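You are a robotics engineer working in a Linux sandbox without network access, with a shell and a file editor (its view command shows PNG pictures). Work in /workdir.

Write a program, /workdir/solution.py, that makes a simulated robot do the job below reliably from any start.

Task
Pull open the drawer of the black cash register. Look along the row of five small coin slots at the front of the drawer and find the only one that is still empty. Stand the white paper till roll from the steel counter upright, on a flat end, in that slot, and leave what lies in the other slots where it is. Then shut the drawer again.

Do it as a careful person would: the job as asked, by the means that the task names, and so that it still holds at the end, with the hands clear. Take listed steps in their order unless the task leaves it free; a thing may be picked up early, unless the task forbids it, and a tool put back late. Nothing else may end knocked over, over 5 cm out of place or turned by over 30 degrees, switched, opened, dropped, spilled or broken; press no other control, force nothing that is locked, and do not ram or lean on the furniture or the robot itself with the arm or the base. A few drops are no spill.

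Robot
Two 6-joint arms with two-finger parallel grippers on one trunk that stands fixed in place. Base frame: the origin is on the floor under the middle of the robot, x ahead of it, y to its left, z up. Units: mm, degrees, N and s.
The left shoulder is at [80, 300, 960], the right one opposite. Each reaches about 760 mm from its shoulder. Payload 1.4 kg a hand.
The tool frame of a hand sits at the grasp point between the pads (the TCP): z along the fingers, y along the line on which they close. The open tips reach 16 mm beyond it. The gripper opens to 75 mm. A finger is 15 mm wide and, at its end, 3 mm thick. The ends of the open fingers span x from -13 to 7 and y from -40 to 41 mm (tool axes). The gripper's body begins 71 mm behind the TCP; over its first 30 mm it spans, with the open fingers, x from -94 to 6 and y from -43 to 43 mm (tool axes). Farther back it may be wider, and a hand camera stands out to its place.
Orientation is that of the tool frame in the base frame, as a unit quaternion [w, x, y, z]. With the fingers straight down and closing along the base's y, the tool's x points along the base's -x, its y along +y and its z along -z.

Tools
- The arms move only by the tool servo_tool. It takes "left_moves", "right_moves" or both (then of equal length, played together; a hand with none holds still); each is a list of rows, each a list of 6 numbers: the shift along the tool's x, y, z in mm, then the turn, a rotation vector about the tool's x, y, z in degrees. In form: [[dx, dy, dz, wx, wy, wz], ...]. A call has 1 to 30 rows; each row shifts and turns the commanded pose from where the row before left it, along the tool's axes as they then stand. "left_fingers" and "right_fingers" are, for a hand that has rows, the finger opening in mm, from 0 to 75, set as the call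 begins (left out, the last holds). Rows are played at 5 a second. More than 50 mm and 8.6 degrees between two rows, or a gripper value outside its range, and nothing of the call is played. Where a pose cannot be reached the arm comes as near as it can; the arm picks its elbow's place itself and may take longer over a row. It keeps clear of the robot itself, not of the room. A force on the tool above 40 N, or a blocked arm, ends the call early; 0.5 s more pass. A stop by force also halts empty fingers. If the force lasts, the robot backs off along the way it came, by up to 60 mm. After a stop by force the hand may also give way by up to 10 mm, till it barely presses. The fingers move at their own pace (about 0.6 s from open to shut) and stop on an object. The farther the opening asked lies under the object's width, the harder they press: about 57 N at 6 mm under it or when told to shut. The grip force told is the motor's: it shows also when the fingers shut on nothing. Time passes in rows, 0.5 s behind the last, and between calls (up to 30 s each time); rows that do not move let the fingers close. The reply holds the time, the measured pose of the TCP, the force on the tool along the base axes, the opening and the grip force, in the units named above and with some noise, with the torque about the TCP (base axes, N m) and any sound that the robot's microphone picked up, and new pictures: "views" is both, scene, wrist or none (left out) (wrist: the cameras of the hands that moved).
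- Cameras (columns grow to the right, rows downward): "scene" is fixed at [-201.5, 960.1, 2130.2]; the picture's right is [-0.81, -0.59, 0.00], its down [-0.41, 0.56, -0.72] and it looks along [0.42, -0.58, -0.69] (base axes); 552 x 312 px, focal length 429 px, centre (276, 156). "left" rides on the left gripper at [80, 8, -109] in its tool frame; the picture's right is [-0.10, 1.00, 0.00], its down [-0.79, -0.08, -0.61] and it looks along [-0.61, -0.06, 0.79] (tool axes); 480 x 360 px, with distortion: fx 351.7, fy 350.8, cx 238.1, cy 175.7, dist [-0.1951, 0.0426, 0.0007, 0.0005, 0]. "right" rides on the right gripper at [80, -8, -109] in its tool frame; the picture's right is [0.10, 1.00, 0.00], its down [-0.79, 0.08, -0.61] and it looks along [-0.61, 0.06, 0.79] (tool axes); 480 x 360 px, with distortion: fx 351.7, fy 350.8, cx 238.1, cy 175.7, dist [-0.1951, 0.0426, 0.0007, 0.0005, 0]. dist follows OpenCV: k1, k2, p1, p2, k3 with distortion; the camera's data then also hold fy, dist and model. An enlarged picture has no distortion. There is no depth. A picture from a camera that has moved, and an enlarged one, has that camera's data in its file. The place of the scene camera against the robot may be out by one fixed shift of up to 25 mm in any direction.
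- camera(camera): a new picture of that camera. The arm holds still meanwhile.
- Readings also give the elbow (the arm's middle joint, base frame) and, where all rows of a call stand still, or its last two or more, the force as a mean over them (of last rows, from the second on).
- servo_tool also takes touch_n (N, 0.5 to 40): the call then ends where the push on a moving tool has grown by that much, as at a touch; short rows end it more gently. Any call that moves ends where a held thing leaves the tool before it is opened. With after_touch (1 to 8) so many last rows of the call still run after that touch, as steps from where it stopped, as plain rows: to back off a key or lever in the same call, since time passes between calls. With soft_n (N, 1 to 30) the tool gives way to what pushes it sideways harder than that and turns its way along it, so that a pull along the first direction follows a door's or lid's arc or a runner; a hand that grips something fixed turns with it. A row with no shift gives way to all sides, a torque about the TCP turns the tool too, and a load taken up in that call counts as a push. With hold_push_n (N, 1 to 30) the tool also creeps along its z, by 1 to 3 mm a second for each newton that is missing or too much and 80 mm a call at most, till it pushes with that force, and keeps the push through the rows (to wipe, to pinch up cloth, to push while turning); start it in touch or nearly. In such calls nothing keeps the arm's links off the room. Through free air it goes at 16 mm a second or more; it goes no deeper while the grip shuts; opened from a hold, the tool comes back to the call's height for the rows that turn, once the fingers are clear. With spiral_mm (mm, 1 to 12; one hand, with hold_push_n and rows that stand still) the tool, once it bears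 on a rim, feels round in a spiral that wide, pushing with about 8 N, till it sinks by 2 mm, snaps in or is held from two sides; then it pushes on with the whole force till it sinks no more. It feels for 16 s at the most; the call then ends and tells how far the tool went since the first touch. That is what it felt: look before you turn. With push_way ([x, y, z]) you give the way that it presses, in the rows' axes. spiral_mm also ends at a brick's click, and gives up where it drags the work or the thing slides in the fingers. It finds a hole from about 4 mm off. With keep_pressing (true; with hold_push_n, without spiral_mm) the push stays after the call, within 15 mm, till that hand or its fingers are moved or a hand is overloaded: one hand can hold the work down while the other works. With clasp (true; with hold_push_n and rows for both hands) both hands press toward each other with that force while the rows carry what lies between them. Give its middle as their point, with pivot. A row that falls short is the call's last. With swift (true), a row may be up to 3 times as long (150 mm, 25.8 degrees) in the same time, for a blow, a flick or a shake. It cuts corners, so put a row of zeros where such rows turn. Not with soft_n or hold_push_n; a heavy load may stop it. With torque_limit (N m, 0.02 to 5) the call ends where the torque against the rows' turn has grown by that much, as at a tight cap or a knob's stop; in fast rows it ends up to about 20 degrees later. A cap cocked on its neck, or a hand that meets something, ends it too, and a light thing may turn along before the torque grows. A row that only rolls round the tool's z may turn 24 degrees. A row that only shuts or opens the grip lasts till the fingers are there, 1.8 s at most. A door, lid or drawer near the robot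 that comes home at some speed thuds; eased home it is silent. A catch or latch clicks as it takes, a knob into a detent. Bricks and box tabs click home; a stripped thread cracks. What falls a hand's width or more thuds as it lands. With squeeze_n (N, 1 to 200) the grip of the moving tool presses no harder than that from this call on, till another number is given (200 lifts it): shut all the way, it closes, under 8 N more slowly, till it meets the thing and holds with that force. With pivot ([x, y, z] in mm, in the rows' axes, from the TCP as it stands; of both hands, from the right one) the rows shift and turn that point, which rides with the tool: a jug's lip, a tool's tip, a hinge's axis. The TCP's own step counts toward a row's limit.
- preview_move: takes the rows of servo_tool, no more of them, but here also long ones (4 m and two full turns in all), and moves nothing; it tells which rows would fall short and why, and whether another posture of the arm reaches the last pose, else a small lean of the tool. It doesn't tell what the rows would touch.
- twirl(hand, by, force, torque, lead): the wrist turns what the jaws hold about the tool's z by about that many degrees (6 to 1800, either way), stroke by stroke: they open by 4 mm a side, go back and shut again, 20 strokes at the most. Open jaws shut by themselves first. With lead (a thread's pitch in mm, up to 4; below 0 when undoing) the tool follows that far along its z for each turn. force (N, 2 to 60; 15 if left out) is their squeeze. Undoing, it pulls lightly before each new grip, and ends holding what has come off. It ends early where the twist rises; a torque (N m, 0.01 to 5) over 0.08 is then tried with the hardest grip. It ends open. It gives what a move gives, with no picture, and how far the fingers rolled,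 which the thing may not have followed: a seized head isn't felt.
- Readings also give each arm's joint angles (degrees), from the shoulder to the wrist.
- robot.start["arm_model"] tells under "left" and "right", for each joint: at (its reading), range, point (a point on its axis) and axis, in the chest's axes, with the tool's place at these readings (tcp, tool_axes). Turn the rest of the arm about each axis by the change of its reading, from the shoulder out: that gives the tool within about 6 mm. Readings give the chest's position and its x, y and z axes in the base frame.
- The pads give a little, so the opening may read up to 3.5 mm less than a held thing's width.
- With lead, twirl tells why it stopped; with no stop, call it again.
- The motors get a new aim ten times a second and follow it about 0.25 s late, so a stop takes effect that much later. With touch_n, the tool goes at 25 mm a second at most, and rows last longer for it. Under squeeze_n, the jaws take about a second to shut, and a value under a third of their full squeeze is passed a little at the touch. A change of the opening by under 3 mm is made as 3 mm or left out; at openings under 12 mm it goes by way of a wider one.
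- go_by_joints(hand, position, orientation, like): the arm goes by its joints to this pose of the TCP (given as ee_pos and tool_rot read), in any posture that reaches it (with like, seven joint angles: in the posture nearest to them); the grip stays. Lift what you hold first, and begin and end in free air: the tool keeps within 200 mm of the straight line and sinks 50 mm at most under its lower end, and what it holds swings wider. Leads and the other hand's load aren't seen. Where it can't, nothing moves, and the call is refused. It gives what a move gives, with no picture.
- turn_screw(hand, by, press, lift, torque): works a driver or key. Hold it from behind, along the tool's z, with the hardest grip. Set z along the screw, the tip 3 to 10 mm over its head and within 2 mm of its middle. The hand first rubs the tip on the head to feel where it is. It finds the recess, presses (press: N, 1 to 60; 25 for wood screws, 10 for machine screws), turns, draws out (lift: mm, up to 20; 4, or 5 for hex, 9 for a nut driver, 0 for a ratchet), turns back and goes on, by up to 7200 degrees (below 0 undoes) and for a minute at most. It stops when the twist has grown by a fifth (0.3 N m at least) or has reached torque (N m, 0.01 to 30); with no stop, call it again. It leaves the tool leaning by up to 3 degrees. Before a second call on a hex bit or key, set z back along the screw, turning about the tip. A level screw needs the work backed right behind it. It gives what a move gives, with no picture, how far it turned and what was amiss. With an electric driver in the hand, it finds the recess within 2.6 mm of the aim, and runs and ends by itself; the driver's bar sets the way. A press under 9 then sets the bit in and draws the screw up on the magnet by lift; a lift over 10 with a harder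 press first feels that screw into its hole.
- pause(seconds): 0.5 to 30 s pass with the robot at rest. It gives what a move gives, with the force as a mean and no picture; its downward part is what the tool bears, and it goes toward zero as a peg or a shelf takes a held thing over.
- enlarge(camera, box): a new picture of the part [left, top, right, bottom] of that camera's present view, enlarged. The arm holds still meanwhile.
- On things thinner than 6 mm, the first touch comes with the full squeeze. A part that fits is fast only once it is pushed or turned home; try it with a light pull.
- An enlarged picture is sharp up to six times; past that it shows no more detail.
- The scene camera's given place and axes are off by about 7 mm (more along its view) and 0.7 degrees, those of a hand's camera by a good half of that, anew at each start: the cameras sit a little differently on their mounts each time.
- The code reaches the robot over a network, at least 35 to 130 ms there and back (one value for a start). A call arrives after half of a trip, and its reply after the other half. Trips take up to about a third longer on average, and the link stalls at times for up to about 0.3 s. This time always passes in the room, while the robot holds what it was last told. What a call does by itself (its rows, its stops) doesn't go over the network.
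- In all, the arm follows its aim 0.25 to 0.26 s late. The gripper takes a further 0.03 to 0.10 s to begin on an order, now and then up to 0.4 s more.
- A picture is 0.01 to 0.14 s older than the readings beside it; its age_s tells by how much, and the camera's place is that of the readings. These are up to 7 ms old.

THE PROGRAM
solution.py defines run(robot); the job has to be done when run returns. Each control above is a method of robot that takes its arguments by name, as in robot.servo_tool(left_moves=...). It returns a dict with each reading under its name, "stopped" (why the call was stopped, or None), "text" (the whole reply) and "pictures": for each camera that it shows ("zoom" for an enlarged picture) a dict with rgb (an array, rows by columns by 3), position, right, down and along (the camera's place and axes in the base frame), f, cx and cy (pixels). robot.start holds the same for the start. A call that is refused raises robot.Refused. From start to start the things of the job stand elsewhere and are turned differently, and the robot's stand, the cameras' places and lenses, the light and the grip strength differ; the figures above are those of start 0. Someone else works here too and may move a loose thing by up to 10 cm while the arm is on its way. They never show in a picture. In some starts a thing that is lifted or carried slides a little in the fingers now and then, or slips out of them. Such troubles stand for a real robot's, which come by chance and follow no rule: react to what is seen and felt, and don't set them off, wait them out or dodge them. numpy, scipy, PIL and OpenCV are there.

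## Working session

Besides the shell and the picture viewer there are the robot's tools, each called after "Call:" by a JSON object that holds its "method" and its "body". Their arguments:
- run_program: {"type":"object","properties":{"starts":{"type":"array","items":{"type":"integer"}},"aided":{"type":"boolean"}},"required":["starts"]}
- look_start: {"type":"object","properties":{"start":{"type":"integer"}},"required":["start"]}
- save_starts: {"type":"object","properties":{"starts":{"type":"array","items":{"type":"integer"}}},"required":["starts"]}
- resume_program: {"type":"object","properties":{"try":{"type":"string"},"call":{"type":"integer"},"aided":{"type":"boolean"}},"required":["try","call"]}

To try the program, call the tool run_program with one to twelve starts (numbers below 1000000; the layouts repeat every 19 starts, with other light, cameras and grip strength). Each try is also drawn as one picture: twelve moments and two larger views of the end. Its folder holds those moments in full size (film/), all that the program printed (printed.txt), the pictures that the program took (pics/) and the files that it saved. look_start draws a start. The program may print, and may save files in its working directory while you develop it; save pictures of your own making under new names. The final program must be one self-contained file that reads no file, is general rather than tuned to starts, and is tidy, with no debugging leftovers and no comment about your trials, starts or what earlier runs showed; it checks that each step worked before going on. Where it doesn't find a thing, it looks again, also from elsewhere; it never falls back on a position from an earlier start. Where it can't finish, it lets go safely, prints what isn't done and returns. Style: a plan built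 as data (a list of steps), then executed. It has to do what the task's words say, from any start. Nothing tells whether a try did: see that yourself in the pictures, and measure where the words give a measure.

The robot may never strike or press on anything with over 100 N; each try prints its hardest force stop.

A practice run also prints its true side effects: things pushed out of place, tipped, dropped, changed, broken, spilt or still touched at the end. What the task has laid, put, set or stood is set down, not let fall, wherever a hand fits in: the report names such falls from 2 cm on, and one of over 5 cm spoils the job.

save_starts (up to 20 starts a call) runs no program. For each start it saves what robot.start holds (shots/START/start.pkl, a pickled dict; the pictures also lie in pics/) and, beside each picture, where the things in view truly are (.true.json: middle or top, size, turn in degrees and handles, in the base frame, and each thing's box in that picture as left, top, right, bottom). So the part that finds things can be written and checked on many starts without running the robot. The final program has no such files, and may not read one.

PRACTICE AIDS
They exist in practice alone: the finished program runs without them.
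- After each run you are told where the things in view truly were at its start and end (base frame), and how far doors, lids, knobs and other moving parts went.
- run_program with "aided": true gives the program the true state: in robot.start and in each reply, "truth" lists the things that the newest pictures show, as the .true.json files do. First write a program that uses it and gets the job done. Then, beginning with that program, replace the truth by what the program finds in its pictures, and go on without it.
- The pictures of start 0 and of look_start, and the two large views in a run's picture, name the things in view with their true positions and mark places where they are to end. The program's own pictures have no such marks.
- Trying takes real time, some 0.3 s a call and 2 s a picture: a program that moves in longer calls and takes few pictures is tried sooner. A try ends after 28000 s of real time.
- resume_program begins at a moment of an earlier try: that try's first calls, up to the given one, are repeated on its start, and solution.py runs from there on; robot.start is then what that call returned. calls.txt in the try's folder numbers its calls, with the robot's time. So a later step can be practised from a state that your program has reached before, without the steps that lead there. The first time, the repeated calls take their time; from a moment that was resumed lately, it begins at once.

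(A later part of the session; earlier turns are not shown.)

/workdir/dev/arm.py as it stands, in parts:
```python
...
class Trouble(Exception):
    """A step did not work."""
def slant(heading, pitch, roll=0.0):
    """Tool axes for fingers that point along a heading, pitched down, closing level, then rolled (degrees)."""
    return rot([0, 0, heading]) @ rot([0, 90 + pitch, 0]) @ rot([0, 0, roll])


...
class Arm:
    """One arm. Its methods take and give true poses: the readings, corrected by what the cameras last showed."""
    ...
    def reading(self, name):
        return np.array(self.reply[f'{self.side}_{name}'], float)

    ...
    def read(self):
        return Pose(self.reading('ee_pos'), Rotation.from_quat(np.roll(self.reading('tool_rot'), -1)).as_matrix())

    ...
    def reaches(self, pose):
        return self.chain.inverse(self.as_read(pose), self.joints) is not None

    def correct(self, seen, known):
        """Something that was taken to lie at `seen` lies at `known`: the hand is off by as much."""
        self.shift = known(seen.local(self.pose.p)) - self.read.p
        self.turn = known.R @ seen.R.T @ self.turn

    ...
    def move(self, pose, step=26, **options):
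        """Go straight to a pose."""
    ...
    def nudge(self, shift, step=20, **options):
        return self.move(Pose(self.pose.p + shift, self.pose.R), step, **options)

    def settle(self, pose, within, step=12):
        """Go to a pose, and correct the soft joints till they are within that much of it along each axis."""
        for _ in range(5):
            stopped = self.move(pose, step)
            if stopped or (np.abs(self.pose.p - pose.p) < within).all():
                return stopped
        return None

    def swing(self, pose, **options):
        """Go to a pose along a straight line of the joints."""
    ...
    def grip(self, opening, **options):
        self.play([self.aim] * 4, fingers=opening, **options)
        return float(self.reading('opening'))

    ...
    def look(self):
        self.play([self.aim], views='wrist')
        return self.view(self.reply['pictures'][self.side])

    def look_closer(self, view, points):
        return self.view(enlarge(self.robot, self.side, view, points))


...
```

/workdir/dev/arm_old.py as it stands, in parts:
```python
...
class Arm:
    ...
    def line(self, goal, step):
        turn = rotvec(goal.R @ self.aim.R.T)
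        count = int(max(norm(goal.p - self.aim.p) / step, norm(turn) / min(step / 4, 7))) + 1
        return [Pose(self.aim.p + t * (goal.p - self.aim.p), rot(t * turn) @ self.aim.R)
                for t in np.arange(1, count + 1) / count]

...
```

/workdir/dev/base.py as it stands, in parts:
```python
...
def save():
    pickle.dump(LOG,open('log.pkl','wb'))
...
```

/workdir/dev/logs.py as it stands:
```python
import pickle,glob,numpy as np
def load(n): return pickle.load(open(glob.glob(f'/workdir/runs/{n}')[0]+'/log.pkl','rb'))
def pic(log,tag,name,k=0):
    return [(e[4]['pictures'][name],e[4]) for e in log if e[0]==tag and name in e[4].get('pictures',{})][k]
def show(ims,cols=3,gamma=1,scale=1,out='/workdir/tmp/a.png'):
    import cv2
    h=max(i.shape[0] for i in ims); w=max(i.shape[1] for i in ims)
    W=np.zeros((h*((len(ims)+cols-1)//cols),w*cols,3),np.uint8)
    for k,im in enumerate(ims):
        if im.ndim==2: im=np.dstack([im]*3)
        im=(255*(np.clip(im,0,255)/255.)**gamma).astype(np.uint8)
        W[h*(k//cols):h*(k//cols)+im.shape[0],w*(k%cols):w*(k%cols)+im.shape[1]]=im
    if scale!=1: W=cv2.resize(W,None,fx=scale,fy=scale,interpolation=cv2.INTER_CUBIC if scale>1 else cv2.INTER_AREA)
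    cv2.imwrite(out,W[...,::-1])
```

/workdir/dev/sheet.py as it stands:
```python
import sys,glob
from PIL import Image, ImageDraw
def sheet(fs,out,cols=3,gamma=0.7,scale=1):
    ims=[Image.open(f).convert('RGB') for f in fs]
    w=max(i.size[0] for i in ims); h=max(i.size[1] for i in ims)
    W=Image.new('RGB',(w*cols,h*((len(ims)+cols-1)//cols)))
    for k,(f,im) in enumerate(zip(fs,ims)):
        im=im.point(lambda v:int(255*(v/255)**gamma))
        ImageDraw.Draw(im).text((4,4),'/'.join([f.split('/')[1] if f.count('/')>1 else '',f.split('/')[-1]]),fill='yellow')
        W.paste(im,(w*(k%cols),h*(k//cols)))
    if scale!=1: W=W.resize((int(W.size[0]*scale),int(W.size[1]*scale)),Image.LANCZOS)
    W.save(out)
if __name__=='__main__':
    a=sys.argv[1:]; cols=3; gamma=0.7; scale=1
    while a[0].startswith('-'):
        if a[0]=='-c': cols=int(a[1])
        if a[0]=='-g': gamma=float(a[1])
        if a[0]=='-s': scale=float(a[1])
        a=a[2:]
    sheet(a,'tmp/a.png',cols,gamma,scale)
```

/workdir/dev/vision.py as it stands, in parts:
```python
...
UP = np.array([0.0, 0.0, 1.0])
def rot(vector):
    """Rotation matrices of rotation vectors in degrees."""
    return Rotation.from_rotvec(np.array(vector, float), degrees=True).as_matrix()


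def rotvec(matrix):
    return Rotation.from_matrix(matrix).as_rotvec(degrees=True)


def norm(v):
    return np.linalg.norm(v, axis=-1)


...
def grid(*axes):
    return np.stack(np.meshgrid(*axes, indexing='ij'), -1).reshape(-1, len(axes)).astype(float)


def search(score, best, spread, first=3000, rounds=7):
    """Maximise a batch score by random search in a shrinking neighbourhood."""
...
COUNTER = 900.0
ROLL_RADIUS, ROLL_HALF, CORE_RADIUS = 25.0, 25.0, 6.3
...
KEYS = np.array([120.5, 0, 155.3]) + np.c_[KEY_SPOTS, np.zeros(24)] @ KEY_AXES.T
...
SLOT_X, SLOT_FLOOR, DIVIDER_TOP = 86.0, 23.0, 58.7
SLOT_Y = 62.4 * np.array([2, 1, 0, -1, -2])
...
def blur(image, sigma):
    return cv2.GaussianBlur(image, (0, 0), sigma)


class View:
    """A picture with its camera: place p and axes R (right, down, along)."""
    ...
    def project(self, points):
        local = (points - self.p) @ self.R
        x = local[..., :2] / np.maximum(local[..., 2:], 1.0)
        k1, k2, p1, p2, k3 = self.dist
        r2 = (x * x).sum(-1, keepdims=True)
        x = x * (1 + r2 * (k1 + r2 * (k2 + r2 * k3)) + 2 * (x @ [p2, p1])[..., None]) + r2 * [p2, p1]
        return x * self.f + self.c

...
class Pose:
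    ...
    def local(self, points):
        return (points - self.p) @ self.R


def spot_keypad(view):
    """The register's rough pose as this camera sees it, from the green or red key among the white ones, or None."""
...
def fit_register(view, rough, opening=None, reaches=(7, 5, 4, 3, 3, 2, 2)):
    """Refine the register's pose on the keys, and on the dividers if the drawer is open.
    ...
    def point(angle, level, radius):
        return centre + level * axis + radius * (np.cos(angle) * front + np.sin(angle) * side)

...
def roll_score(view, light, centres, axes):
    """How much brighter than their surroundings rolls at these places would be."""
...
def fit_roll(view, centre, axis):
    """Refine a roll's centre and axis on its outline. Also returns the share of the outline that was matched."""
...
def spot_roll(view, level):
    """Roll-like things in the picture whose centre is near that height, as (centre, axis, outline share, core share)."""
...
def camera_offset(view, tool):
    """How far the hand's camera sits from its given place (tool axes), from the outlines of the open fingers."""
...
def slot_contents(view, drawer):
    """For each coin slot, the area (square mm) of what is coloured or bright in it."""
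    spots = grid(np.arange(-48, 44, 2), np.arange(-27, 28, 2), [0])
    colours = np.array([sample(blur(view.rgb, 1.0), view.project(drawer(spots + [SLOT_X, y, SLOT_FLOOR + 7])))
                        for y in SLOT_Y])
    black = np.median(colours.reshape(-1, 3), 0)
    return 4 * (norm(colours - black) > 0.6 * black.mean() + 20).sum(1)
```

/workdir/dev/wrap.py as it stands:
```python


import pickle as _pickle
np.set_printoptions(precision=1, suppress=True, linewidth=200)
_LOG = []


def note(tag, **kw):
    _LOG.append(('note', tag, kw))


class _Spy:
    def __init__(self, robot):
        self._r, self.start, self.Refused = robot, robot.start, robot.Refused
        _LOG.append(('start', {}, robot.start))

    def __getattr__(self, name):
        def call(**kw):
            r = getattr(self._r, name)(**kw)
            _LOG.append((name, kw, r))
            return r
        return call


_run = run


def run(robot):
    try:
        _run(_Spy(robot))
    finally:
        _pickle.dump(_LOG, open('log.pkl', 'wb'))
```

```bash
cd /workdir && cat > dev/pe.py <<'EOF'
import sys,glob,pickle,numpy as np
np.set_printoptions(precision=1,suppress=True,linewidth=200)
E={}
for d in sorted(glob.glob('runs/'+sys.argv[1])):
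    for k,a,b in pickle.load(open(d+'/log.pkl','rb')):
        if k=='note' and a=='e': E.setdefault((b['side'],b['y']),[]).append(b['e'])
for k,e in E.items():
    e=np.array(e); print(k); 
    for i in range(e.shape[1]): print('  ',i,'mean',e[:,i].mean(0),'rms',np.sqrt((e[:,i]**2).mean(0)),'max',np.abs(e[:,i]).max(0))
EOF
python3 dev/pe.py '015*'
```

```text
('left', -20)
   0 mean [ 0.6  0.1 -1. ] rms [1.3 0.8 3. ] max [3.5 1.6 5.2]
   1 mean [-0.4  0.3 -0.9] rms [0.8 0.9 1.6] max [1.5 1.9 2.9]
   2 mean [-0.3 -0.1 -0.1] rms [0.8 0.8 1.5] max [1.6 1.7 3.2]
   3 mean [ 0.7 -0.   0.9] rms [1.4 0.7 1.9] max [3.6 1.4 3.8]
   4 mean [-0.2  0.  -0.4] rms [1.2 1.  2.2] max [2.7 2.7 5.4]
   5 mean [-0.5 -0.1  0.4] rms [1.  0.9 2.3] max [2.1 1.7 6.1]
('left', 280)
   0 mean [ 0.8 -0.1  0.2] rms [1.1 1.2 2.2] max [2.  1.9 4.7]
   1 mean [-0.8  0.  -0.4] rms [1.  0.8 2.1] max [2.1 1.2 4.2]
   2 mean [ 0.2 -0.3 -0.3] rms [0.7 0.8 1.3] max [1.6 1.6 2.7]
   3 mean [0.3 0.4 0. ] rms [1.1 1.  1.3] max [2.7 2.  2.3]
   4 mean [-0.1 -0.1  0.2] rms [0.8 1.1 1.5] max [1.5 2.4 4. ]
   5 mean [-0.4 -0.1  0.6] rms [0.8 1.  1.7] max [2.2 2.5 3.1]
('right', -100)
   0 mean [-0.1  0.5  4.9] rms [1.3 1.2 5.8] max [2.6 2.8 9.5]
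   1 mean [-0.3 -0.1 -5.9] rms [0.8 0.8 6.3] max [1.2 1.7 8.2]
   2 mean [0.3 0.1 1.8] rms [0.7 1.2 2.7] max [1.5 2.1 5. ]
   3 mean [-0.1 -0.1  0.8] rms [0.9 1.3 2.1] max [1.3 2.3 4.3]
   4 mean [ 0.1  0.3 -0.3] rms [1.  1.1 1.9] max [2.3 1.7 3.7]
   5 mean [-0.2 -0.5 -1.8] rms [1.  1.4 2.5] max [2.1 3.1 5.4]
```

```bash
cd /workdir && cat > dev/job.py <<'EOF'


# ---------------------------------------------------------------- the job

REGISTER_VIEWS = [Pose([474, -295, 1290], slant(45, 13, 131)), Pose([420, -200, 1230], slant(15, 15, 100))]
ROLL_VIEWS = [Pose([325, 295, 1130], slant(-12, 60, 10)), Pose([237, 373, 1189], slant(20, 40, 96)),
              Pose([234, 213, 1166], slant(-33, 39, -108))]
HANDLE_AXES, HANDLE_HEIGHT, HANDLE_GAP = slant(0, 13, 88), 60, 54


def check(condition, trouble):
    if not condition:
        raise Trouble(trouble)


def freely(stopped):
    check(not stopped, f'a move was cut short ({stopped})')


def upright(pose):
    """The pose stood level on the counter."""
    return Pose([*pose.p[:2], COUNTER], rot([0, 0, np.degrees(np.arctan2(pose.R[1, 0], pose.R[0, 0]))]))


def levelling(axis):
    """The small turn that makes an axis vertical."""
    return rot(np.degrees(np.cross(axis, UP)))


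class Job:
    def __init__(self, robot):
        self.robot, self.left, self.right = robot, Arm(robot, 'left'), Arm(robot, 'right')
        self.register = self.slot = self.roll = self.held = self.handle_bias = None
        self.opening = 0.0

    def drawer(self, point):
        return self.register(np.array(point, float) - [self.opening, 0, 0])

    def at_handle(self, shift):
        along = np.clip(-100 - self.register.p[1], -40, 40)
        return Pose(self.drawer(np.add([0, along, HANDLE_HEIGHT], shift)), self.register.R @ HANDLE_AXES)

    def raise_hands(self):
        for hand in (self.left, self.right):
            hand.eye += camera_offset(View(self.robot.start['pictures'][hand.side]), hand.read)[0]
            freely(hand.move(Pose(hand.pose.p + [-10, 0, 160], slant(0, 68))))
        freely(self.left.move(ROLL_VIEWS[0]))

    def sight_keys(self):
        view = self.right.look()
        seen = spot_keypad(view)
        if seen is None:
            return None
        seen = fit_register(view, seen)[0]
        closer = self.right.look_closer(view, seen(KEYS.mean(0) + 1.35 * (KEYS - KEYS.mean(0))))
        seen, _, share, _ = fit_register(closer, seen)
        note('keys', share=share, p=seen.p, r=rotvec(seen.R))
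        return seen if share > 0.5 else None

    def find_register(self):
        for pose in REGISTER_VIEWS:
            freely(self.right.swing(pose))
            seen = self.sight_keys()
            if seen is not None:
                self.register = upright(seen)
                self.right.correct(seen, self.register)
                return
        raise Trouble('the register is not to be seen')

    def open_drawer(self):
        hand = self.right
        freely(hand.swing(self.at_handle([-130, 40, 140]), fingers=HANDLE_GAP))
        seen = self.sight_keys()
        if seen is not None:
            hand.correct(seen, self.register)
        note('right bias', s=hand.shift, r=rotvec(hand.turn))
        freely(hand.move(self.at_handle([-75, 0, 0])))
        freely(hand.settle(self.at_handle([-45, 0, 0]), 4))
        freely(hand.settle(self.at_handle([-28, 0, 0]), 3))
        for _ in range(3):
            stopped = hand.move(self.at_handle([20, 0, 0]), 5, touch_n=9)
            depth = self.at_handle([0, 0, 0]).local(hand.pose.p)[2]
            note('touch', p=self.register.local(hand.pose.p), st=bool(stopped), f=hand.reading('contact_force'))
            if depth > -12:
                break
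        width = hand.grip(0)
        start = hand.pose
        note('grip', w=width, p=self.register.local(start.p))
        check(18 < width < 38, 'the handle is not in the fingers')
        out = -self.register.R[:, 0]
        way = next(way for way in range(288, 0, -6) if hand.reaches(Pose(start.p + way * out, start.R)))
        freely(hand.nudge(way * out, 14, soft_n=8))
        self.opening = norm(hand.pose.p - start.p)
        note('pulled', way=way, d=hand.pose.p - start.p, w=float(hand.reading('opening')), f=hand.reading('contact_force'))
        self.handle_bias = hand.shift + self.at_handle([0, 0, 0]).p - hand.pose.p, hand.turn
        hand.grip(HANDLE_GAP)
        freely(hand.nudge(30 * out))
        freely(hand.nudge([30, 0, 130]))

    def watch(self, y):
        """Take the right hand's camera to where it sees into the slot at that y."""
        freely(self.right.swing(Pose(self.drawer([SLOT_X - 36, y - 206, 322]), self.register.R @ slant(53, 22, 138)), fingers=0))
        view = self.right.look()
        seen = spot_keypad(view) or self.register
        seen = fit_register(view, seen)[0]
        seen, opening, keys, dividers = fit_register(view, seen, self.opening, (10, 8, 5, 3, 3, 2))
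        note('drawer', keys=keys, div=dividers, o=opening, p=seen.p, r=rotvec(seen.R))
        check(dividers > 0.6, 'the dividers are not to be seen')
        self.opening = opening
        self.right.correct(seen, self.register)
        return self.right.view(self.right.reply['pictures']['right'])

    def find_slot(self):
        contents = slot_contents(self.watch(SLOT_Y[1]), Pose(self.drawer([0, 0, 0]), self.register.R))
        note('contents', c=contents)
        self.slot = SLOT_Y[contents.argmin()]

    def sight_roll(self):
        hand = self.left
        found = spot_roll(hand.look(), COUNTER + ROLL_HALF)
        check(found, 'the roll is not to be seen')
        centre, axis = found[0][:2]
        note('roll', c=centre, a=axis * 57.3, m=found[0][2:5])
        turn = levelling(axis)
        self.roll = np.append((hand.pose.p + turn @ (centre - hand.pose.p))[:2], COUNTER + ROLL_HALF)
        hand.correct(Pose(centre, np.eye(3)), Pose(self.roll, turn))

    def heading(self, point):
        x, y, _ = point - self.left.chain.point[0]
        return np.clip(np.degrees(np.arctan2(y, x)), -40, 40)

    def pick_roll(self):
        hand = self.left
        self.sight_roll()
        for back, up in ((100, 55), (50, 25), (2, 0)):
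            heading, top = self.heading(self.roll), self.roll + [0, 0, ROLL_HALF - 3]
            pitch = next((t for t in np.arange(44, 25, -1.5) if hand.reaches(Pose(top, slant(heading, t)))), None)
            check(pitch, 'the roll is out of reach')
            pose = Pose(top + rot([0, 0, heading]) @ [-back, 0, up], slant(heading, pitch))
            freely(hand.settle(pose, 2 + up / 8, 26 if up > 50 else 10))
            if up:
                self.sight_roll()
        width = hand.grip(0)
        note('grasp', w=width, rel=rot([0, 0, -heading]) @ (hand.pose.p - self.roll), pitch=pitch)
        check(42 < width < 53, 'the roll is not in the fingers')
        self.held = hand.pose.local(self.roll) * [1, 0, 1], UP @ hand.pose.R
        freely(hand.nudge([0, 0, 25], 8))

    def holding(self, centre, heading):
        """The left hand's pose that has the roll upright at a place, or as nearly upright as the arm can."""
        offset, axis = self.held
        axes = slant(heading, np.degrees(np.arctan2(axis[2], axis[0])) % 360 - 180)
        axes = levelling(axes @ axis) @ axes
        for lean in np.arange(0, 16, 1.5):
            leant = rot(-lean * axes[:, 1]) @ axes
            if self.left.reaches(Pose(centre - leant @ offset, leant)):
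                note('lean', t=lean)
                return Pose(centre - leant @ offset, leant)
        raise Trouble('the slot is out of reach')

    def sight_held(self):
        hand = self.left
        centre, axis = hand.pose(self.held[0]), hand.pose.R @ self.held[1]
        view = self.right.look()
        light = np.log(blur(view.white, 1) + 25)
        x, score = search(lambda x: roll_score(view, light, centre + x[:, :3], rot(x[:, 3:]) @ axis), np.zeros(6),
                          [35, 35, 35, 4, 4, 0])
        closer = self.right.look_closer(view, centre + x[:3] + grid(*[[-35, 35]] * 3))
        seen, seen_axis, share, core = fit_roll(closer, centre + x[:3], axis)
        note('observed', c=seen - self.drawer([SLOT_X, self.slot, SLOT_FLOOR + 25]), abs=seen, d=seen - centre, a=seen_axis * 57.3, m=(share, core, score))
        check(share > 0.4, 'the roll in the hand is not to be seen')
        hand.correct(Pose(centre, np.eye(3)), Pose(seen, rot(np.degrees(np.cross(axis, seen_axis)))))
        return seen

    def place_roll(self):
        hand = self.left
        seat = self.drawer([SLOT_X - 2, self.slot, SLOT_FLOOR + ROLL_HALF])
        freely(hand.move(self.holding(np.array([(self.roll[0] + min(self.roll[0], seat[0])) / 2, self.roll[1], seat[2] + 77]),
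                                      self.heading(self.roll)), 20))
        heading = self.heading(seat)
        for up in (77, 55, 43):
            freely(hand.settle(self.holding(seat + [0, 0, up], heading), [4, 1.5, 4] if up < 50 else 8, 20))
            self.sight_held()
        freely(hand.settle(self.holding(seat + [0, 0, 43], heading), [4, 1.2, 4]))
        for up in (25, -4):
            stopped = hand.move(self.holding(seat + [0, 0, up], heading), 4, touch_n=10)
            note('down', st=bool(stopped), f=hand.reading('contact_force'))
            self.sight_held()
        hand.grip(58)
        freely(hand.nudge([0, 0, 25], 8))
        freely(hand.nudge(-60 * hand.pose.R[:, 2], fingers=75))
        freely(hand.move(ROLL_VIEWS[0]))
        view = self.right.look()
        seen, axis, share, core = fit_roll(self.right.look_closer(view, seat + grid(*[[-45, 45]] * 3)), seat, UP)
        note('observed', c=seen - seat, abs=seen, a=axis * 57.3, m=(share, core))

    def shut_drawer(self):
        hand = self.right
        hand.shift, hand.turn = self.handle_bias
        freely(hand.swing(self.at_handle([-10, 0, 130])))
        freely(hand.move(self.at_handle([-32, 0, 50])))
        freely(hand.settle(self.at_handle([-32, 0, 3]), 4))
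        self.opening = 0
        freely(hand.move(self.at_handle([-35, 0, 3]), 12))
        note('near', p=self.register.local(hand.pose.p), f=hand.reading('contact_force'))
        stopped = hand.move(self.at_handle([5, 0, 3]), 3, touch_n=20)
        note('shut', st=bool(stopped), p=self.register.local(hand.pose.p), f=hand.reading('contact_force'))
        freely(hand.move(self.at_handle([-100, 0, 3])))
        freely(hand.nudge([0, 0, 100]))


def run(robot):
    job = Job(robot)
    plan = [job.raise_hands, job.find_register, job.open_drawer, job.find_slot, job.pick_roll, job.place_roll, job.shut_drawer]
    for step in plan:
        try:
            step()
        except Trouble as trouble:
            print(step.__name__, trouble)
            return
EOF
cat > mk.sh <<'EOF'
#!/bin/sh
cd /workdir && cat dev/vision.py dev/arm.py dev/job.py dev/wrap.py > solution.py
EOF
chmod +x mk.sh; ./mk.sh
```

```text
(no output)
```

Call:
{"method": "run_program", "body": {"starts": [2,5,17], "aided": true}}

```text
start 2: the program ran to its end; ended at 28 s after 14 calls; force stops 0; side effects: register drawer is still touched; picture: runs/016_start2/film.png
truly, at the start (base frame, mm): cash register cash drawer middle [875.0, -100.0, 936.0], slid to 0.0 (shut 0.0, open 300.0); till roll middle [518.0, 290.0, 925.0], turned 67.0 degrees
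truly, at the end (base frame, mm): cash register cash drawer middle [875.0, -100.0, 936.0], slid to -0.0 (shut 0.0, open 300.0); till roll middle [518.0, 290.0, 925.0], turned 67.0 degrees; cash register one key middle [850.0, -75.0, 1061.0], slid to -0.0 (shut 0.0, open 2.0); cash register cash key middle [827.0, -219.0, 1054.0], slid to -0.0 (shut 0.0, open 2.0); cash register five key middle [873.0, -99.0, 1068.0], slid to -0.0 (shut 0.0, open 2.0); cash register void key middle [896.0, -219.0, 1076.0], slid to -0.0 (shut 0.0, open 2.0)
truly, parts that move: cash register cash drawer slides from 0 (shut) to 300 (open) mm: 0 at the start, 0 to 0 on the way, -0 at the end; cash register cash key slides from 0 (shut) to 2 (open) mm: -0 at the start, -0 to -0 on the way, -0 at the end; cash register one key slides from 0 (shut) to 2 (open) mm: -0 at the start, -0 to -0 on the way, -0 at the end; cash register five key slides from 0 (shut) to 2 (open) mm: -0 at the start, -0 to -0 on the way, -0 at the end; cash register void key slides from 0 (shut) to 2 (open) mm: -0 at the start, -0 to -0 on the way, -0 at the end
open_drawer the handle is not in the fingers

start 5: the program ran to its end; ended at 49 s after 26 calls; force stops 0; side effects: none; picture: runs/016_start5/film.png
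truly, at the start (base frame, mm): cash register cash drawer middle [825.0, -100.0, 936.0], slid to 0.0 (shut 0.0, open 300.0); till roll middle [526.0, 261.0, 925.0], turned 49.0 degrees
truly, at the end (base frame, mm): cash register cash drawer middle [538.0, -100.0, 936.0], slid to 286.6 (shut 0.0, open 300.0); till roll middle [526.0, 261.0, 925.0], turned 49.0 degrees; second cash register coin slot top [456.0, -38.0, 923.0], turned -90.0 degrees; beer token middle [474.0, 25.0, 926.0], turned 0.0 degrees; beer token middle [474.0, -225.0, 926.0], turned 0.0 degrees; beer token middle [474.0, -162.0, 926.0], turned 0.0 degrees; beer token middle [474.0, -100.0, 926.0], turned 0.0 degrees; cash register cash key middle [777.0, -219.0, 1054.0], slid to -0.0 (shut 0.0, open 2.0); round tray middle [880.0, 350.0, 912.0], turned 0.0 degrees; cash register one key middle [800.0, -75.0, 1061.0], slid to -0.0 (shut 0.0, open 2.0); cash register void key middle [846.0, -219.0, 1076.0], slid to -0.0 (shut 0.0, open 2.0)
truly, parts that move: cash register cash drawer slides from 0 (shut) to 300 (open) mm: 0 at the start, 0 to 286.6 on the way, 286.6 at the end; cash register cash key slides from 0 (shut) to 2 (open) mm: -0 at the start, -0 to -0 on the way, -0 at the end; cash register void key slides from 0 (shut) to 2 (open) mm: -0 at the start, -0 to -0 on the way, -0 at the end; cash register one key slides from 0 (shut) to 2 (open) mm: -0 at the start, -0 to -0 on the way, -0 at the end; cash register five key slides from 0 (shut) to 2 (open) mm: -0 at the start, -0 to -0 on the way, -0 at the end
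pick_roll the roll is not to be seen

start 17: the program ran to its end; ended at 27 s after 14 calls; force stops 0; side effects: register drawer is still touched; picture: runs/016_start17/film.png
truly, at the start (base frame, mm): cash register cash drawer middle [925.0, -100.0, 936.0], slid to 0.0 (shut 0.0, open 300.0); till roll middle [569.0, 252.0, 925.0], turned -3.0 degrees
truly, at the end (base frame, mm): cash register cash drawer middle [925.0, -100.0, 936.0], slid to -0.0 (shut 0.0, open 300.0); till roll middle [569.0, 252.0, 925.0], turned -3.0 degrees; cash register one key middle [900.0, -75.0, 1061.0], slid to -0.0 (shut 0.0, open 2.0); cash register five key middle [923.0, -99.0, 1068.0], slid to -0.0 (shut 0.0, open 2.0); cash register cash key middle [877.0, -219.0, 1054.0], slid to -0.0 (shut 0.0, open 2.0); cash register void key middle [946.0, -219.0, 1076.0], slid to -0.0 (shut 0.0, open 2.0)
truly, parts that move: cash register cash drawer slides from 0 (shut) to 300 (open) mm: 0 at the start, 0 to 0 on the way, -0 at the end; cash register cash key slides from 0 (shut) to 2 (open) mm: -0 at the start, -0 to -0 on the way, -0 at the end; cash register one key slides from 0 (shut) to 2 (open) mm: -0 at the start, -0 to -0 on the way, -0 at the end; cash register five key slides from 0 (shut) to 2 (open) mm: -0 at the start, -0 to -0 on the way, -0 at the end; cash register void key slides from 0 (shut) to 2 (open) mm: -0 at the start, -0 to -0 on the way, -0 at the end
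open_drawer the handle is not in the fingers
```

```bash
cd /workdir && python3 dev/notes.py -c '016*' | cut -c1-200; ls runs/016_start2/pics runs/016_start2/film runs/016_start5/pics
```

```text
== 016_start17
1 left 7 2.3 [384.1, 298.8, 1050.5] [-1.6, -1.4, -4.5] 75.0 [0, 2, 0, 86, 69, 90, 0] None
2 right 7 4.6 [386.5, -299.2, 1046.4] [-1.6, -0.5, -2.5] 75.0 [0, 3, 0, 87, 68, 90, 0] None
3 left 6 6.4 [324.5, 294.9, 1131.8] [-1.7, 0.7, -4.3] 75.0 [1, -10, 0, 80, 81, 85, -20] None
4 right 27 12.4 [479.5, -296.9, 1284.7] [-4.2, 4.8, -5.8] 75.0 [-23, 10, 0, 67, 46, 25, 101] None
5 right 1 13.2 [479.5, -296.9, 1284.8] [-2.1, 3.4, -3.2] 75.0 [-23, 10, 0, 67, 46, 25, 101] None
  [6] keys share=0.90 p=[ 772.8 -106.8  935.6] r=[-0.1 -5.3  0.3] 
7 right 15 17.3 [606.5, -60.8, 1108.1] [-0.1, 0.5, 2.0] 54.0 [27, 20, 0, 98, -19, 116, 92] None
8 right 1 18.1 [606.5, -60.7, 1108.0] [0.1, 0.2, 1.9] 54.0 [27, 20, 0, 98, -19, 116, 92] None
  [9] keys share=0.61 p=[782.  -84.5 921.3] r=[ 4.9  0.5 -0.1] 
  [9] right bias s=[ 22.3  -9.  -35.6] r=[-4.8  4.8  0.1] 
10 right 6 20.6 [677.0, -90.6, 1000.0] [-2.1, 0.0, 0.3] 54.0 [20, 41, 0, 94, -37, 108, 95] None
11 right 3 21.9 [705.1, -92.2, 995.9] [-9.2, -1.9, 1.1] 54.0 [19, 46, 0, 85, -32, 108, 96] None
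12 right 2 22.9 [722.0, -90.1, 996.1] [-11.3, -2.0, 0.1] 54.0 [18, 50, 0, 79, -30, 107, 95] None
13 right 10 25.2 [754.4, -91.0, 998.2] [-7.0, -2.0, -1.2] 54.0 [17, 56, 0, 64, -21, 106, 95] stopped in row 9 (right hand): the force on the tool changed by as much as was asked; the commanded pose no
  [13] touch p=[ 4.   6.8 62.6] st=True f=[-7.  -2.  -1.2] 
14 right 4 26.8 [755.0, -90.2, 1001.1] [-5.5, -2.4, 0.0] 44.8 [17, 57, 0, 64, -22, 106, 96] None
  [14] grip w=44.80 p=[ 4.6  7.6 65.5] 
== 016_start2
1 left 7 2.5 [295.1, 298.4, 1048.2] [2.7, 0.3, 0.3] 74.9 [0, -17, 0, 104, 71, 90, 0] None
2 right 7 4.8 [388.0, -304.0, 1046.6] [-1.6, 1.0, -2.9] 74.9 [-1, 3, 0, 87, 68, 89, -1] None
3 left 6 6.7 [328.5, 296.1, 1124.5] [-0.5, -0.7, -0.6] 74.9 [1, -9, 0, 80, 80, 85, -20] None
4 right 27 12.8 [479.9, -295.1, 1286.0] [0.2, -0.6, 0.8] 74.9 [-23, 10, 0, 66, 46, 26, 102] None
5 right 1 13.6 [479.9, -295.1, 1286.0] [0.2, 0.8, 0.9] 74.9 [-23, 10, 0, 66, 46, 26, 102] None
  [6] keys share=0.86 p=[706.8 -93.1 898.2] r=[ 0.9  0.3 -0.6] 
7 right 14 17.7 [575.6, -65.5, 1093.1] [0.6, 0.3, 1.9] 54.1 [28, 15, 0, 103, -12, 118, 96] None
8 right 1 18.5 [575.5, -65.2, 1093.0] [0.1, -0.3, 2.1] 54.1 [28, 15, 0, 103, -12, 118, 96] None
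  [9] keys share=0.62 p=[712.2 -85.  916.4] r=[ 2.8 -0.6 -1.1] 
  [9] right bias s=[ -5.8   5.9 -12.6] r=[-3.8  0.3  0.5] 
10 right 6 21.1 [636.9, -105.6, 976.3] [-6.0, -1.5, 1.7] 54.1 [20, 34, 0, 107, -38, 110, 97] None
11 right 3 22.3 [667.8, -105.5, 974.6] [-5.2, -2.0, 0.7] 54.1 [19, 39, 0, 98, -35, 109, 96] None
12 right 2 23.4 [685.1, -105.0, 972.5] [-8.2, -2.4, 0.0] 54.1 [18, 42, 0, 92, -31, 108, 96] None
13 right 10 25.8 [716.9, -106.0, 974.1] [-1.2, -0.4, 0.3] 54.1 [17, 48, 0, 81, -25, 107, 96] stopped in row 9 (right hand): the force on the tool changed by as much as was asked; the commanded pose no
  [13] touch p=[ 4.4 -7.  61.5] st=True f=[-1.2 -0.4  0.3] 
14 right 4 27.5 [717.4, -105.2, 977.4] [-3.4, -1.0, 0.2] 44.6 [17, 48, 0, 81, -26, 106, 97] None
  [14] grip w=44.60 p=[ 4.9 -6.2 64.8] 
== 016_start5
1 left 7 2.3 [387.6, 303.5, 1048.8] [4.5, -0.7, 1.5] 75.0 [-1, 3, 0, 86, 69, 90, -1] None
2 right 7 4.5 [386.8, -303.6, 1047.4] [-2.5, 0.6, -4.2] 75.0 [-1, 3, 0, 86, 69, 90, -1] None
3 left 6 6.3 [325.2, 294.4, 1131.4] [0.6, -0.8, -1.2] 75.0 [1, -10, 0, 80, 80, 85, -19] None
4 right 27 12.3 [479.2, -295.9, 1285.7] [-5.1, 4.8, -6.8] 75.0 [-23, 10, 0, 67, 45, 25, 102] None
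5 right 1 13.0 [478.1, -295.6, 1287.4] [-3.0, 4.3, -3.2] 75.0 [-23, 10, 0, 67, 45, 25, 102] None
  [6] keys share=0.90 p=[ 673.  -114.5  907.6] r=[-2.3 -3.6 -0.3] 
7 right 15 17.0 [515.5, -45.7, 1103.2] [4.4, 2.9, 1.3] 53.9 [36, 6, 0, 115, -19, 126, 92] None
8 right 1 17.7 [515.5, -45.6, 1103.1] [3.8, 2.2, 0.5] 53.9 [36, 6, 0, 115, -19, 126, 92] None
  [9] keys share=0.68 p=[ 678.6 -106.3  906.8] r=[ 3.6 -0.2 -0.1] 
  [9] right bias s=[ 19.6 -11.4 -13.4] r=[-1.3  3.8 -0.2] 
10 right 6 20.1 [581.0, -88.7, 971.7] [-2.5, -0.7, 3.6] 53.9 [25, 28, 0, 121, -49, 115, 94] None
11 right 3 21.3 [608.9, -87.1, 974.8] [-4.8, -1.4, 1.4] 53.9 [24, 32, 0, 114, -46, 113, 93] None
12 right 2 22.3 [625.0, -88.5, 974.2] [-4.0, 0.2, 3.2] 53.9 [23, 34, 0, 110, -44, 112, 93] None
13 right 10 24.2 [647.2, -89.0, 974.7] [-0.8, 0.3, -0.3] 53.9 [22, 38, 0, 103, -41, 111, 93] stopped in row 7 (right hand): the force on the tool changed by as much as was asked; the commanded pose no
  [13] touch p=[-6.3 14.  61.3] st=True f=[-0.8  0.3 -0.3] 
14 right 4 25.8 [648.1, -88.5, 981.0] [-2.0, -0.9, 0.7] 27.9 [21, 38, 0, 103, -42, 111, 94] None
  [14] grip w=27.90 p=[-5.4 14.5 67.6] 
15 right 21 30.6 [359.8, -87.1, 978.6] [2.9, 3.9, 0.0] 27.3 [51, -5, 0, 164, -56, 139, 102] None
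  [15] pulled way=288 d=[-288.3    1.4   -2.4] w=27.30 f=[2.9 3.9 0. ] {'dr': 286.5, 'roll': ([526.0, 261.0, 925.0], 0)}
16 right 4 32.0 [360.0, -86.8, 978.8] [0.5, 0.8, -0.2] 54.2 [51, -4, 0, 164, -57, 139, 102] None
17 right 2 33.0 [327.4, -93.8, 972.9] [2.7, -0.1, 1.6] 54.2 [57, -10, 0, 169, -54, 146, 105] None
18 right 7 34.9 [354.8, -96.6, 1109.3] [-0.2, -0.7, -2.5] 54.2 [50, -31, 0, 144, -11, 139, 102] None
19 right 16 38.7 [420.2, -252.1, 1227.4] [-3.8, 5.4, -5.4] 0.0 [-20, -1, 0, 85, 56, 26, 89] None
20 right 1 39.5 [420.2, -252.1, 1227.5] [-2.6, 3.3, -3.2] 0.0 [-20, -1, 0, 85, 56, 26, 89] None
  [20] drawer keys=0.93 div=1.00 o=286.32 p=[ 665.6 -130.8  881. ] r=[-3.3  0.6 -0.3] 
  [20] contents c=[1904  892 2268 2204 2152] 
21 left 1 40.7 [325.3, 294.2, 1132.3] [0.1, 0.3, -1.0] 75.0 [1, -10, 0, 80, 80, 85, -19] None
  [21] roll c=[531.5 254.  927.6] a=[-1.5 -0.  57.3] m=(1.00,1.00,0.61) 
22 left 7 43.7 [426.3, 268.0, 988.7] [-1.2, 1.8, 2.0] 75.0 [5, -10, 0, 121, 23, 90, 0] None
23 left 1 44.5 [425.2, 263.3, 1004.0] [1.2, 0.7, -1.0] 75.0 [6, -12, 0, 120, 24, 90, 0] None
24 left 1 45.2 [425.2, 263.3, 1004.0] [1.8, 1.3, -3.0] 75.0 [6, -12, 0, 120, 24, 90, 0] None
  [24] roll c=[529.3 256.4 929.5] a=[ 0.  -0.5 57.3] m=(0.78,1.00,0.58) 
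25 left 7 48.1 [480.7, 259.7, 969.7] [-4.6, 0.3, -2.3] 75.0 [6, 2, 0, 115, 16, 91, 0] None
26 left 1 48.8 [480.7, 259.7, 969.8] [-3.8, 0.4, -1.0] 75.0 [6, 2, 0, 115, 16, 91, 0] None
runs/016_start2/film:
00_0s.png
01_0s.png
02_7s.png
03_7s.png
04_13s.png
05_13s.png
06_19s.png
07_19s.png
08_26s.png
09_26s.png
10_28s.png
11_28s.png

runs/016_start2/pics:
000_left.json
000_left.png
000_right.json
000_right.png
000_scene.json
000_scene.png
007_right.json
007_right.png
008_zoom.json
008_zoom.png
010_right.json
010_right.png
012_zoom.json
012_zoom.png

runs/016_start5/pics:
000_left.json
000_left.png
000_right.json
000_right.png
000_scene.json
000_scene.png
007_right.json
007_right.png
008_zoom.json
008_zoom.png
010_right.json
010_right.png
012_zoom.json
012_zoom.png
026_right.json
026_right.png
027_left.json
027_left.png
031_left.json
031_left.png
033_left.json
033_left.png
```

```bash
cd /workdir && python3 dev/sheet.py -c 3 runs/016_start2/pics/010_right.png runs/016_start2/pics/012_zoom.png runs/016_start2/film/11_28s.png runs/016_start5/pics/026_right.png runs/016_start5/pics/031_left.png runs/016_start5/pics/033_left.png; cat dev/tv1.py | head -40
```

```text
import sys,time; sys.path.insert(0,'dev')
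from logs import *
from vision import *
np.set_printoptions(precision=1,suppress=True,linewidth=200)
def draw(v,pieces,matched,k=2,gamma=1):
    im=cv2.resize((255*(v.rgb/255)**gamma).astype(np.uint8),None,fx=k,fy=k,interpolation=cv2.INTER_CUBIC)
    for (a,b,_),m in zip(v.project(pieces),matched):
        if np.abs([a,b]).max()<3000: cv2.line(im,tuple(((a+.5)*k*16-8).astype(int)),tuple(((b+.5)*k*16-8).astype(int)),(0,160,255) if m else (255,0,0),1,cv2.LINE_AA,4)
    return im
if __name__=='__main__':
  ims=[]
  for s in [2,3,4,5,6,7,8,10,11,12,13,14,15,16,17,18]:
    L=load(f'00[89]_start{s}'); st=pickle.load(open(f'shots/{s}/start.pkl','rb'))
    h=np.array([t for t in L[0][4]['truth']+L[1][4]['truth'] if 'drawer' in t['name']][0]['handles'][0])-[0,0,56]
    o=[]
    for c in (st['pictures']['scene'],pic(L,'scene_pad','zoom')[0],pic(L,'top_closed','right')[0],pic(L,'pad','zoom')[0]):
        v=View(c); t=time.time(); P=spot_keypad(v)
        if P is None: o.append('None'); continue
        Q,_,m,_=fit_register(v,P)
        o.append(f'{P.score:.2f} m{m:.2f} {Q.p-h}{rotvec(Q.R)}')
        if c is pic(L,'top_closed','right')[0]: ims.append(draw(v,Q.model,Q.matched)[:400,460:])
    print(s,' | '.join(o),round(time.time()-t,1))
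  show(ims,4)
```

View /workdir/tmp/a.png

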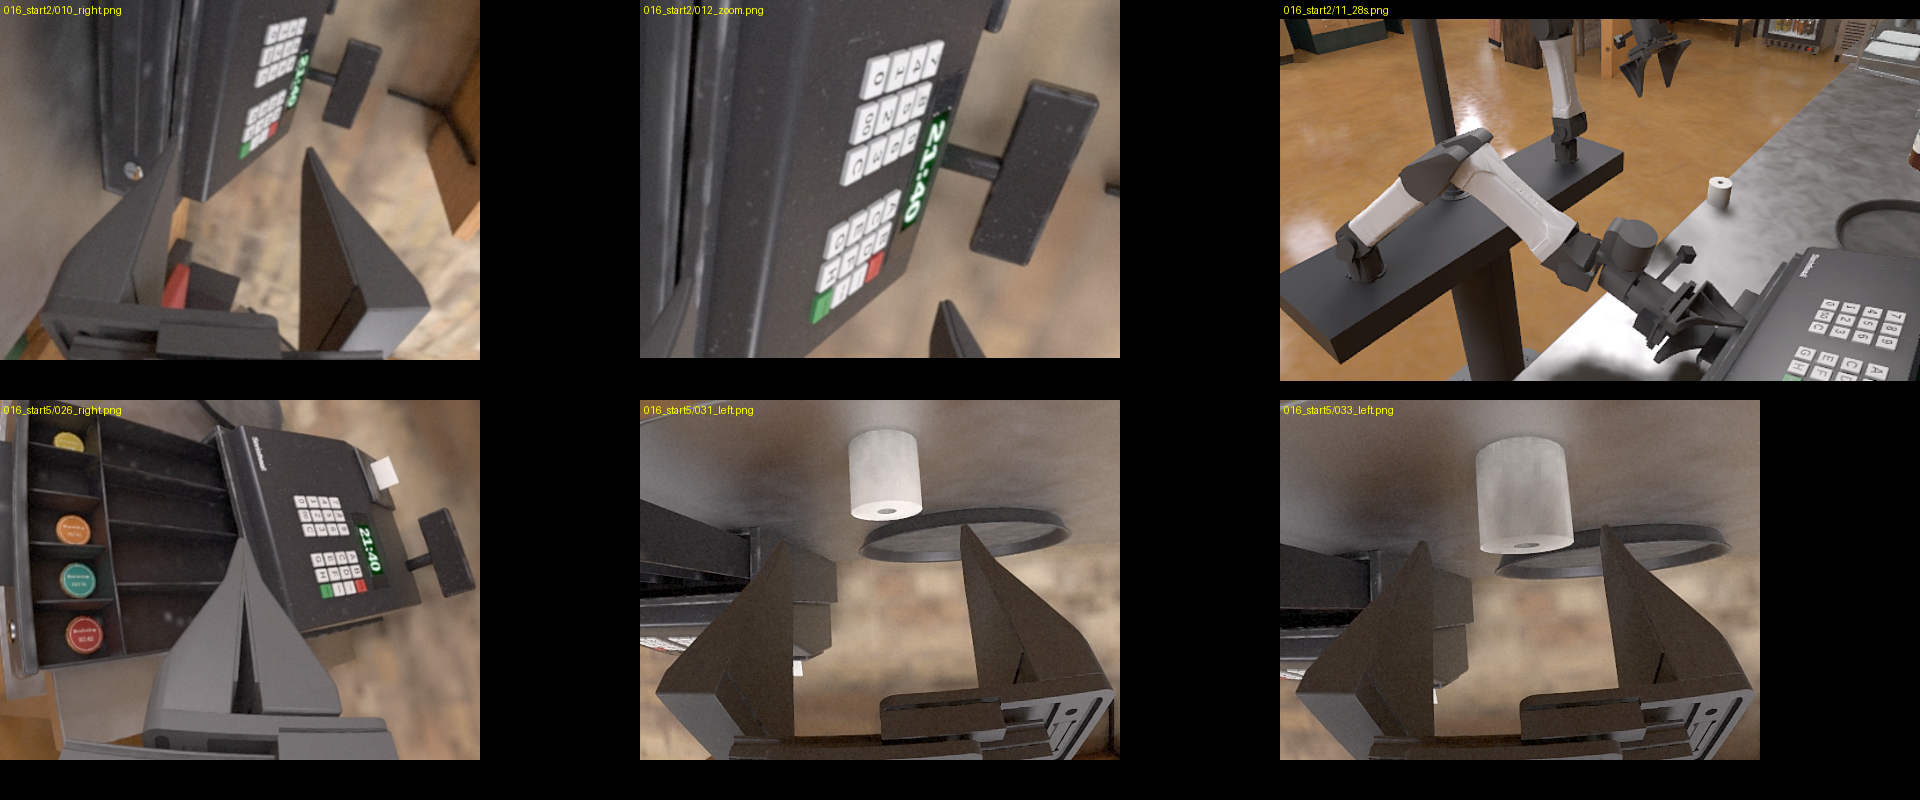

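```bash
cd /workdir && cat > dev/lib.py <<'EOF'
import sys,glob,pickle,time
sys.path.insert(0,'/workdir/dev')
exec(open('/workdir/dev/vision.py').read()+open('/workdir/dev/arm.py').read())
from PIL import Image
np.set_printoptions(precision=1,suppress=True,linewidth=200)
def calls(d):
    d=glob.glob('/workdir/runs/'+d)[0]
    L=pickle.load(open(d+'/log.pkl','rb')); return [L[0][2]]+[b for k,a,b in L[1:] if k!='note']
def draw(v,pieces,matched,k=2,gamma=0.7):
    im=cv2.resize((255*(v.rgb/255)**gamma).astype(np.uint8),None,fx=k,fy=k,interpolation=cv2.INTER_CUBIC)
    for (a,b,_),m in zip(v.project(pieces),matched):
        if np.abs([a,b]).max()<3000: cv2.line(im,tuple(((a+.5)*k*16-8).astype(int)),tuple(((b+.5)*k*16-8).astype(int)),(0,160,255) if m else (255,0,0),1,cv2.LINE_AA,4)
    return im
def show(ims,cols,scale=1):
    w=max(i.shape[1] for i in ims); h=max(i.shape[0] for i in ims)
    W=np.zeros((h*((len(ims)+cols-1)//cols),w*cols,3),np.uint8)
    for k,i in enumerate(ims): W[h*(k//cols):h*(k//cols)+i.shape[0],w*(k%cols):w*(k%cols)+i.shape[1]]=i
    if scale!=1: W=cv2.resize(W,None,fx=scale,fy=scale,interpolation=cv2.INTER_AREA)
    Image.fromarray(W).save('/workdir/tmp/a.png')
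EOF
cat > dev/t4.py <<'EOF'
exec(open('/workdir/dev/lib.py').read())
ims=[]
for s in(2,5,17):
    C=calls(f'016_start{s}'); v=View(C[8]['pictures']['right']); z=View(C[9]['pictures']['zoom'])
    P=spot_keypad(v); P,_,m,_=fit_register(v,P); Q,_,m2,_=fit_register(z,P)
    print(s,m,m2,P.p,rotvec(P.R),Q.p,rotvec(Q.R),Q.local(z.p))
    ims.append(draw(z,Q.model,Q.matched,3)[60:1050,420:1020])
show(ims,3)
EOF
python3 dev/t4.py
```

```text
2 0.5729166666666666 0.625 [709.4 -92.7 910.5] [ 3.8 -1.  -0.6] [712.1 -91.6 913.1] [ 3.7 -0.3 -1.2] [-245.9  113.5  190.3]
5 0.6666666666666666 0.6666666666666666 [656.1 -90.7 928.3] [ 2.3 -2.2 -1.4] [663.5 -98.6 922.8] [ 1.3 -3.8 -0.1] [-244.2  137.   197.1]
17 0.6354166666666666 0.6145833333333334 [766.9 -85.5 944.6] [ 4.9 -4.9  0.2] [768.1 -85.4 945.5] [ 4.8 -4.8  0.1] [-256.6  118.8  179.8]
```

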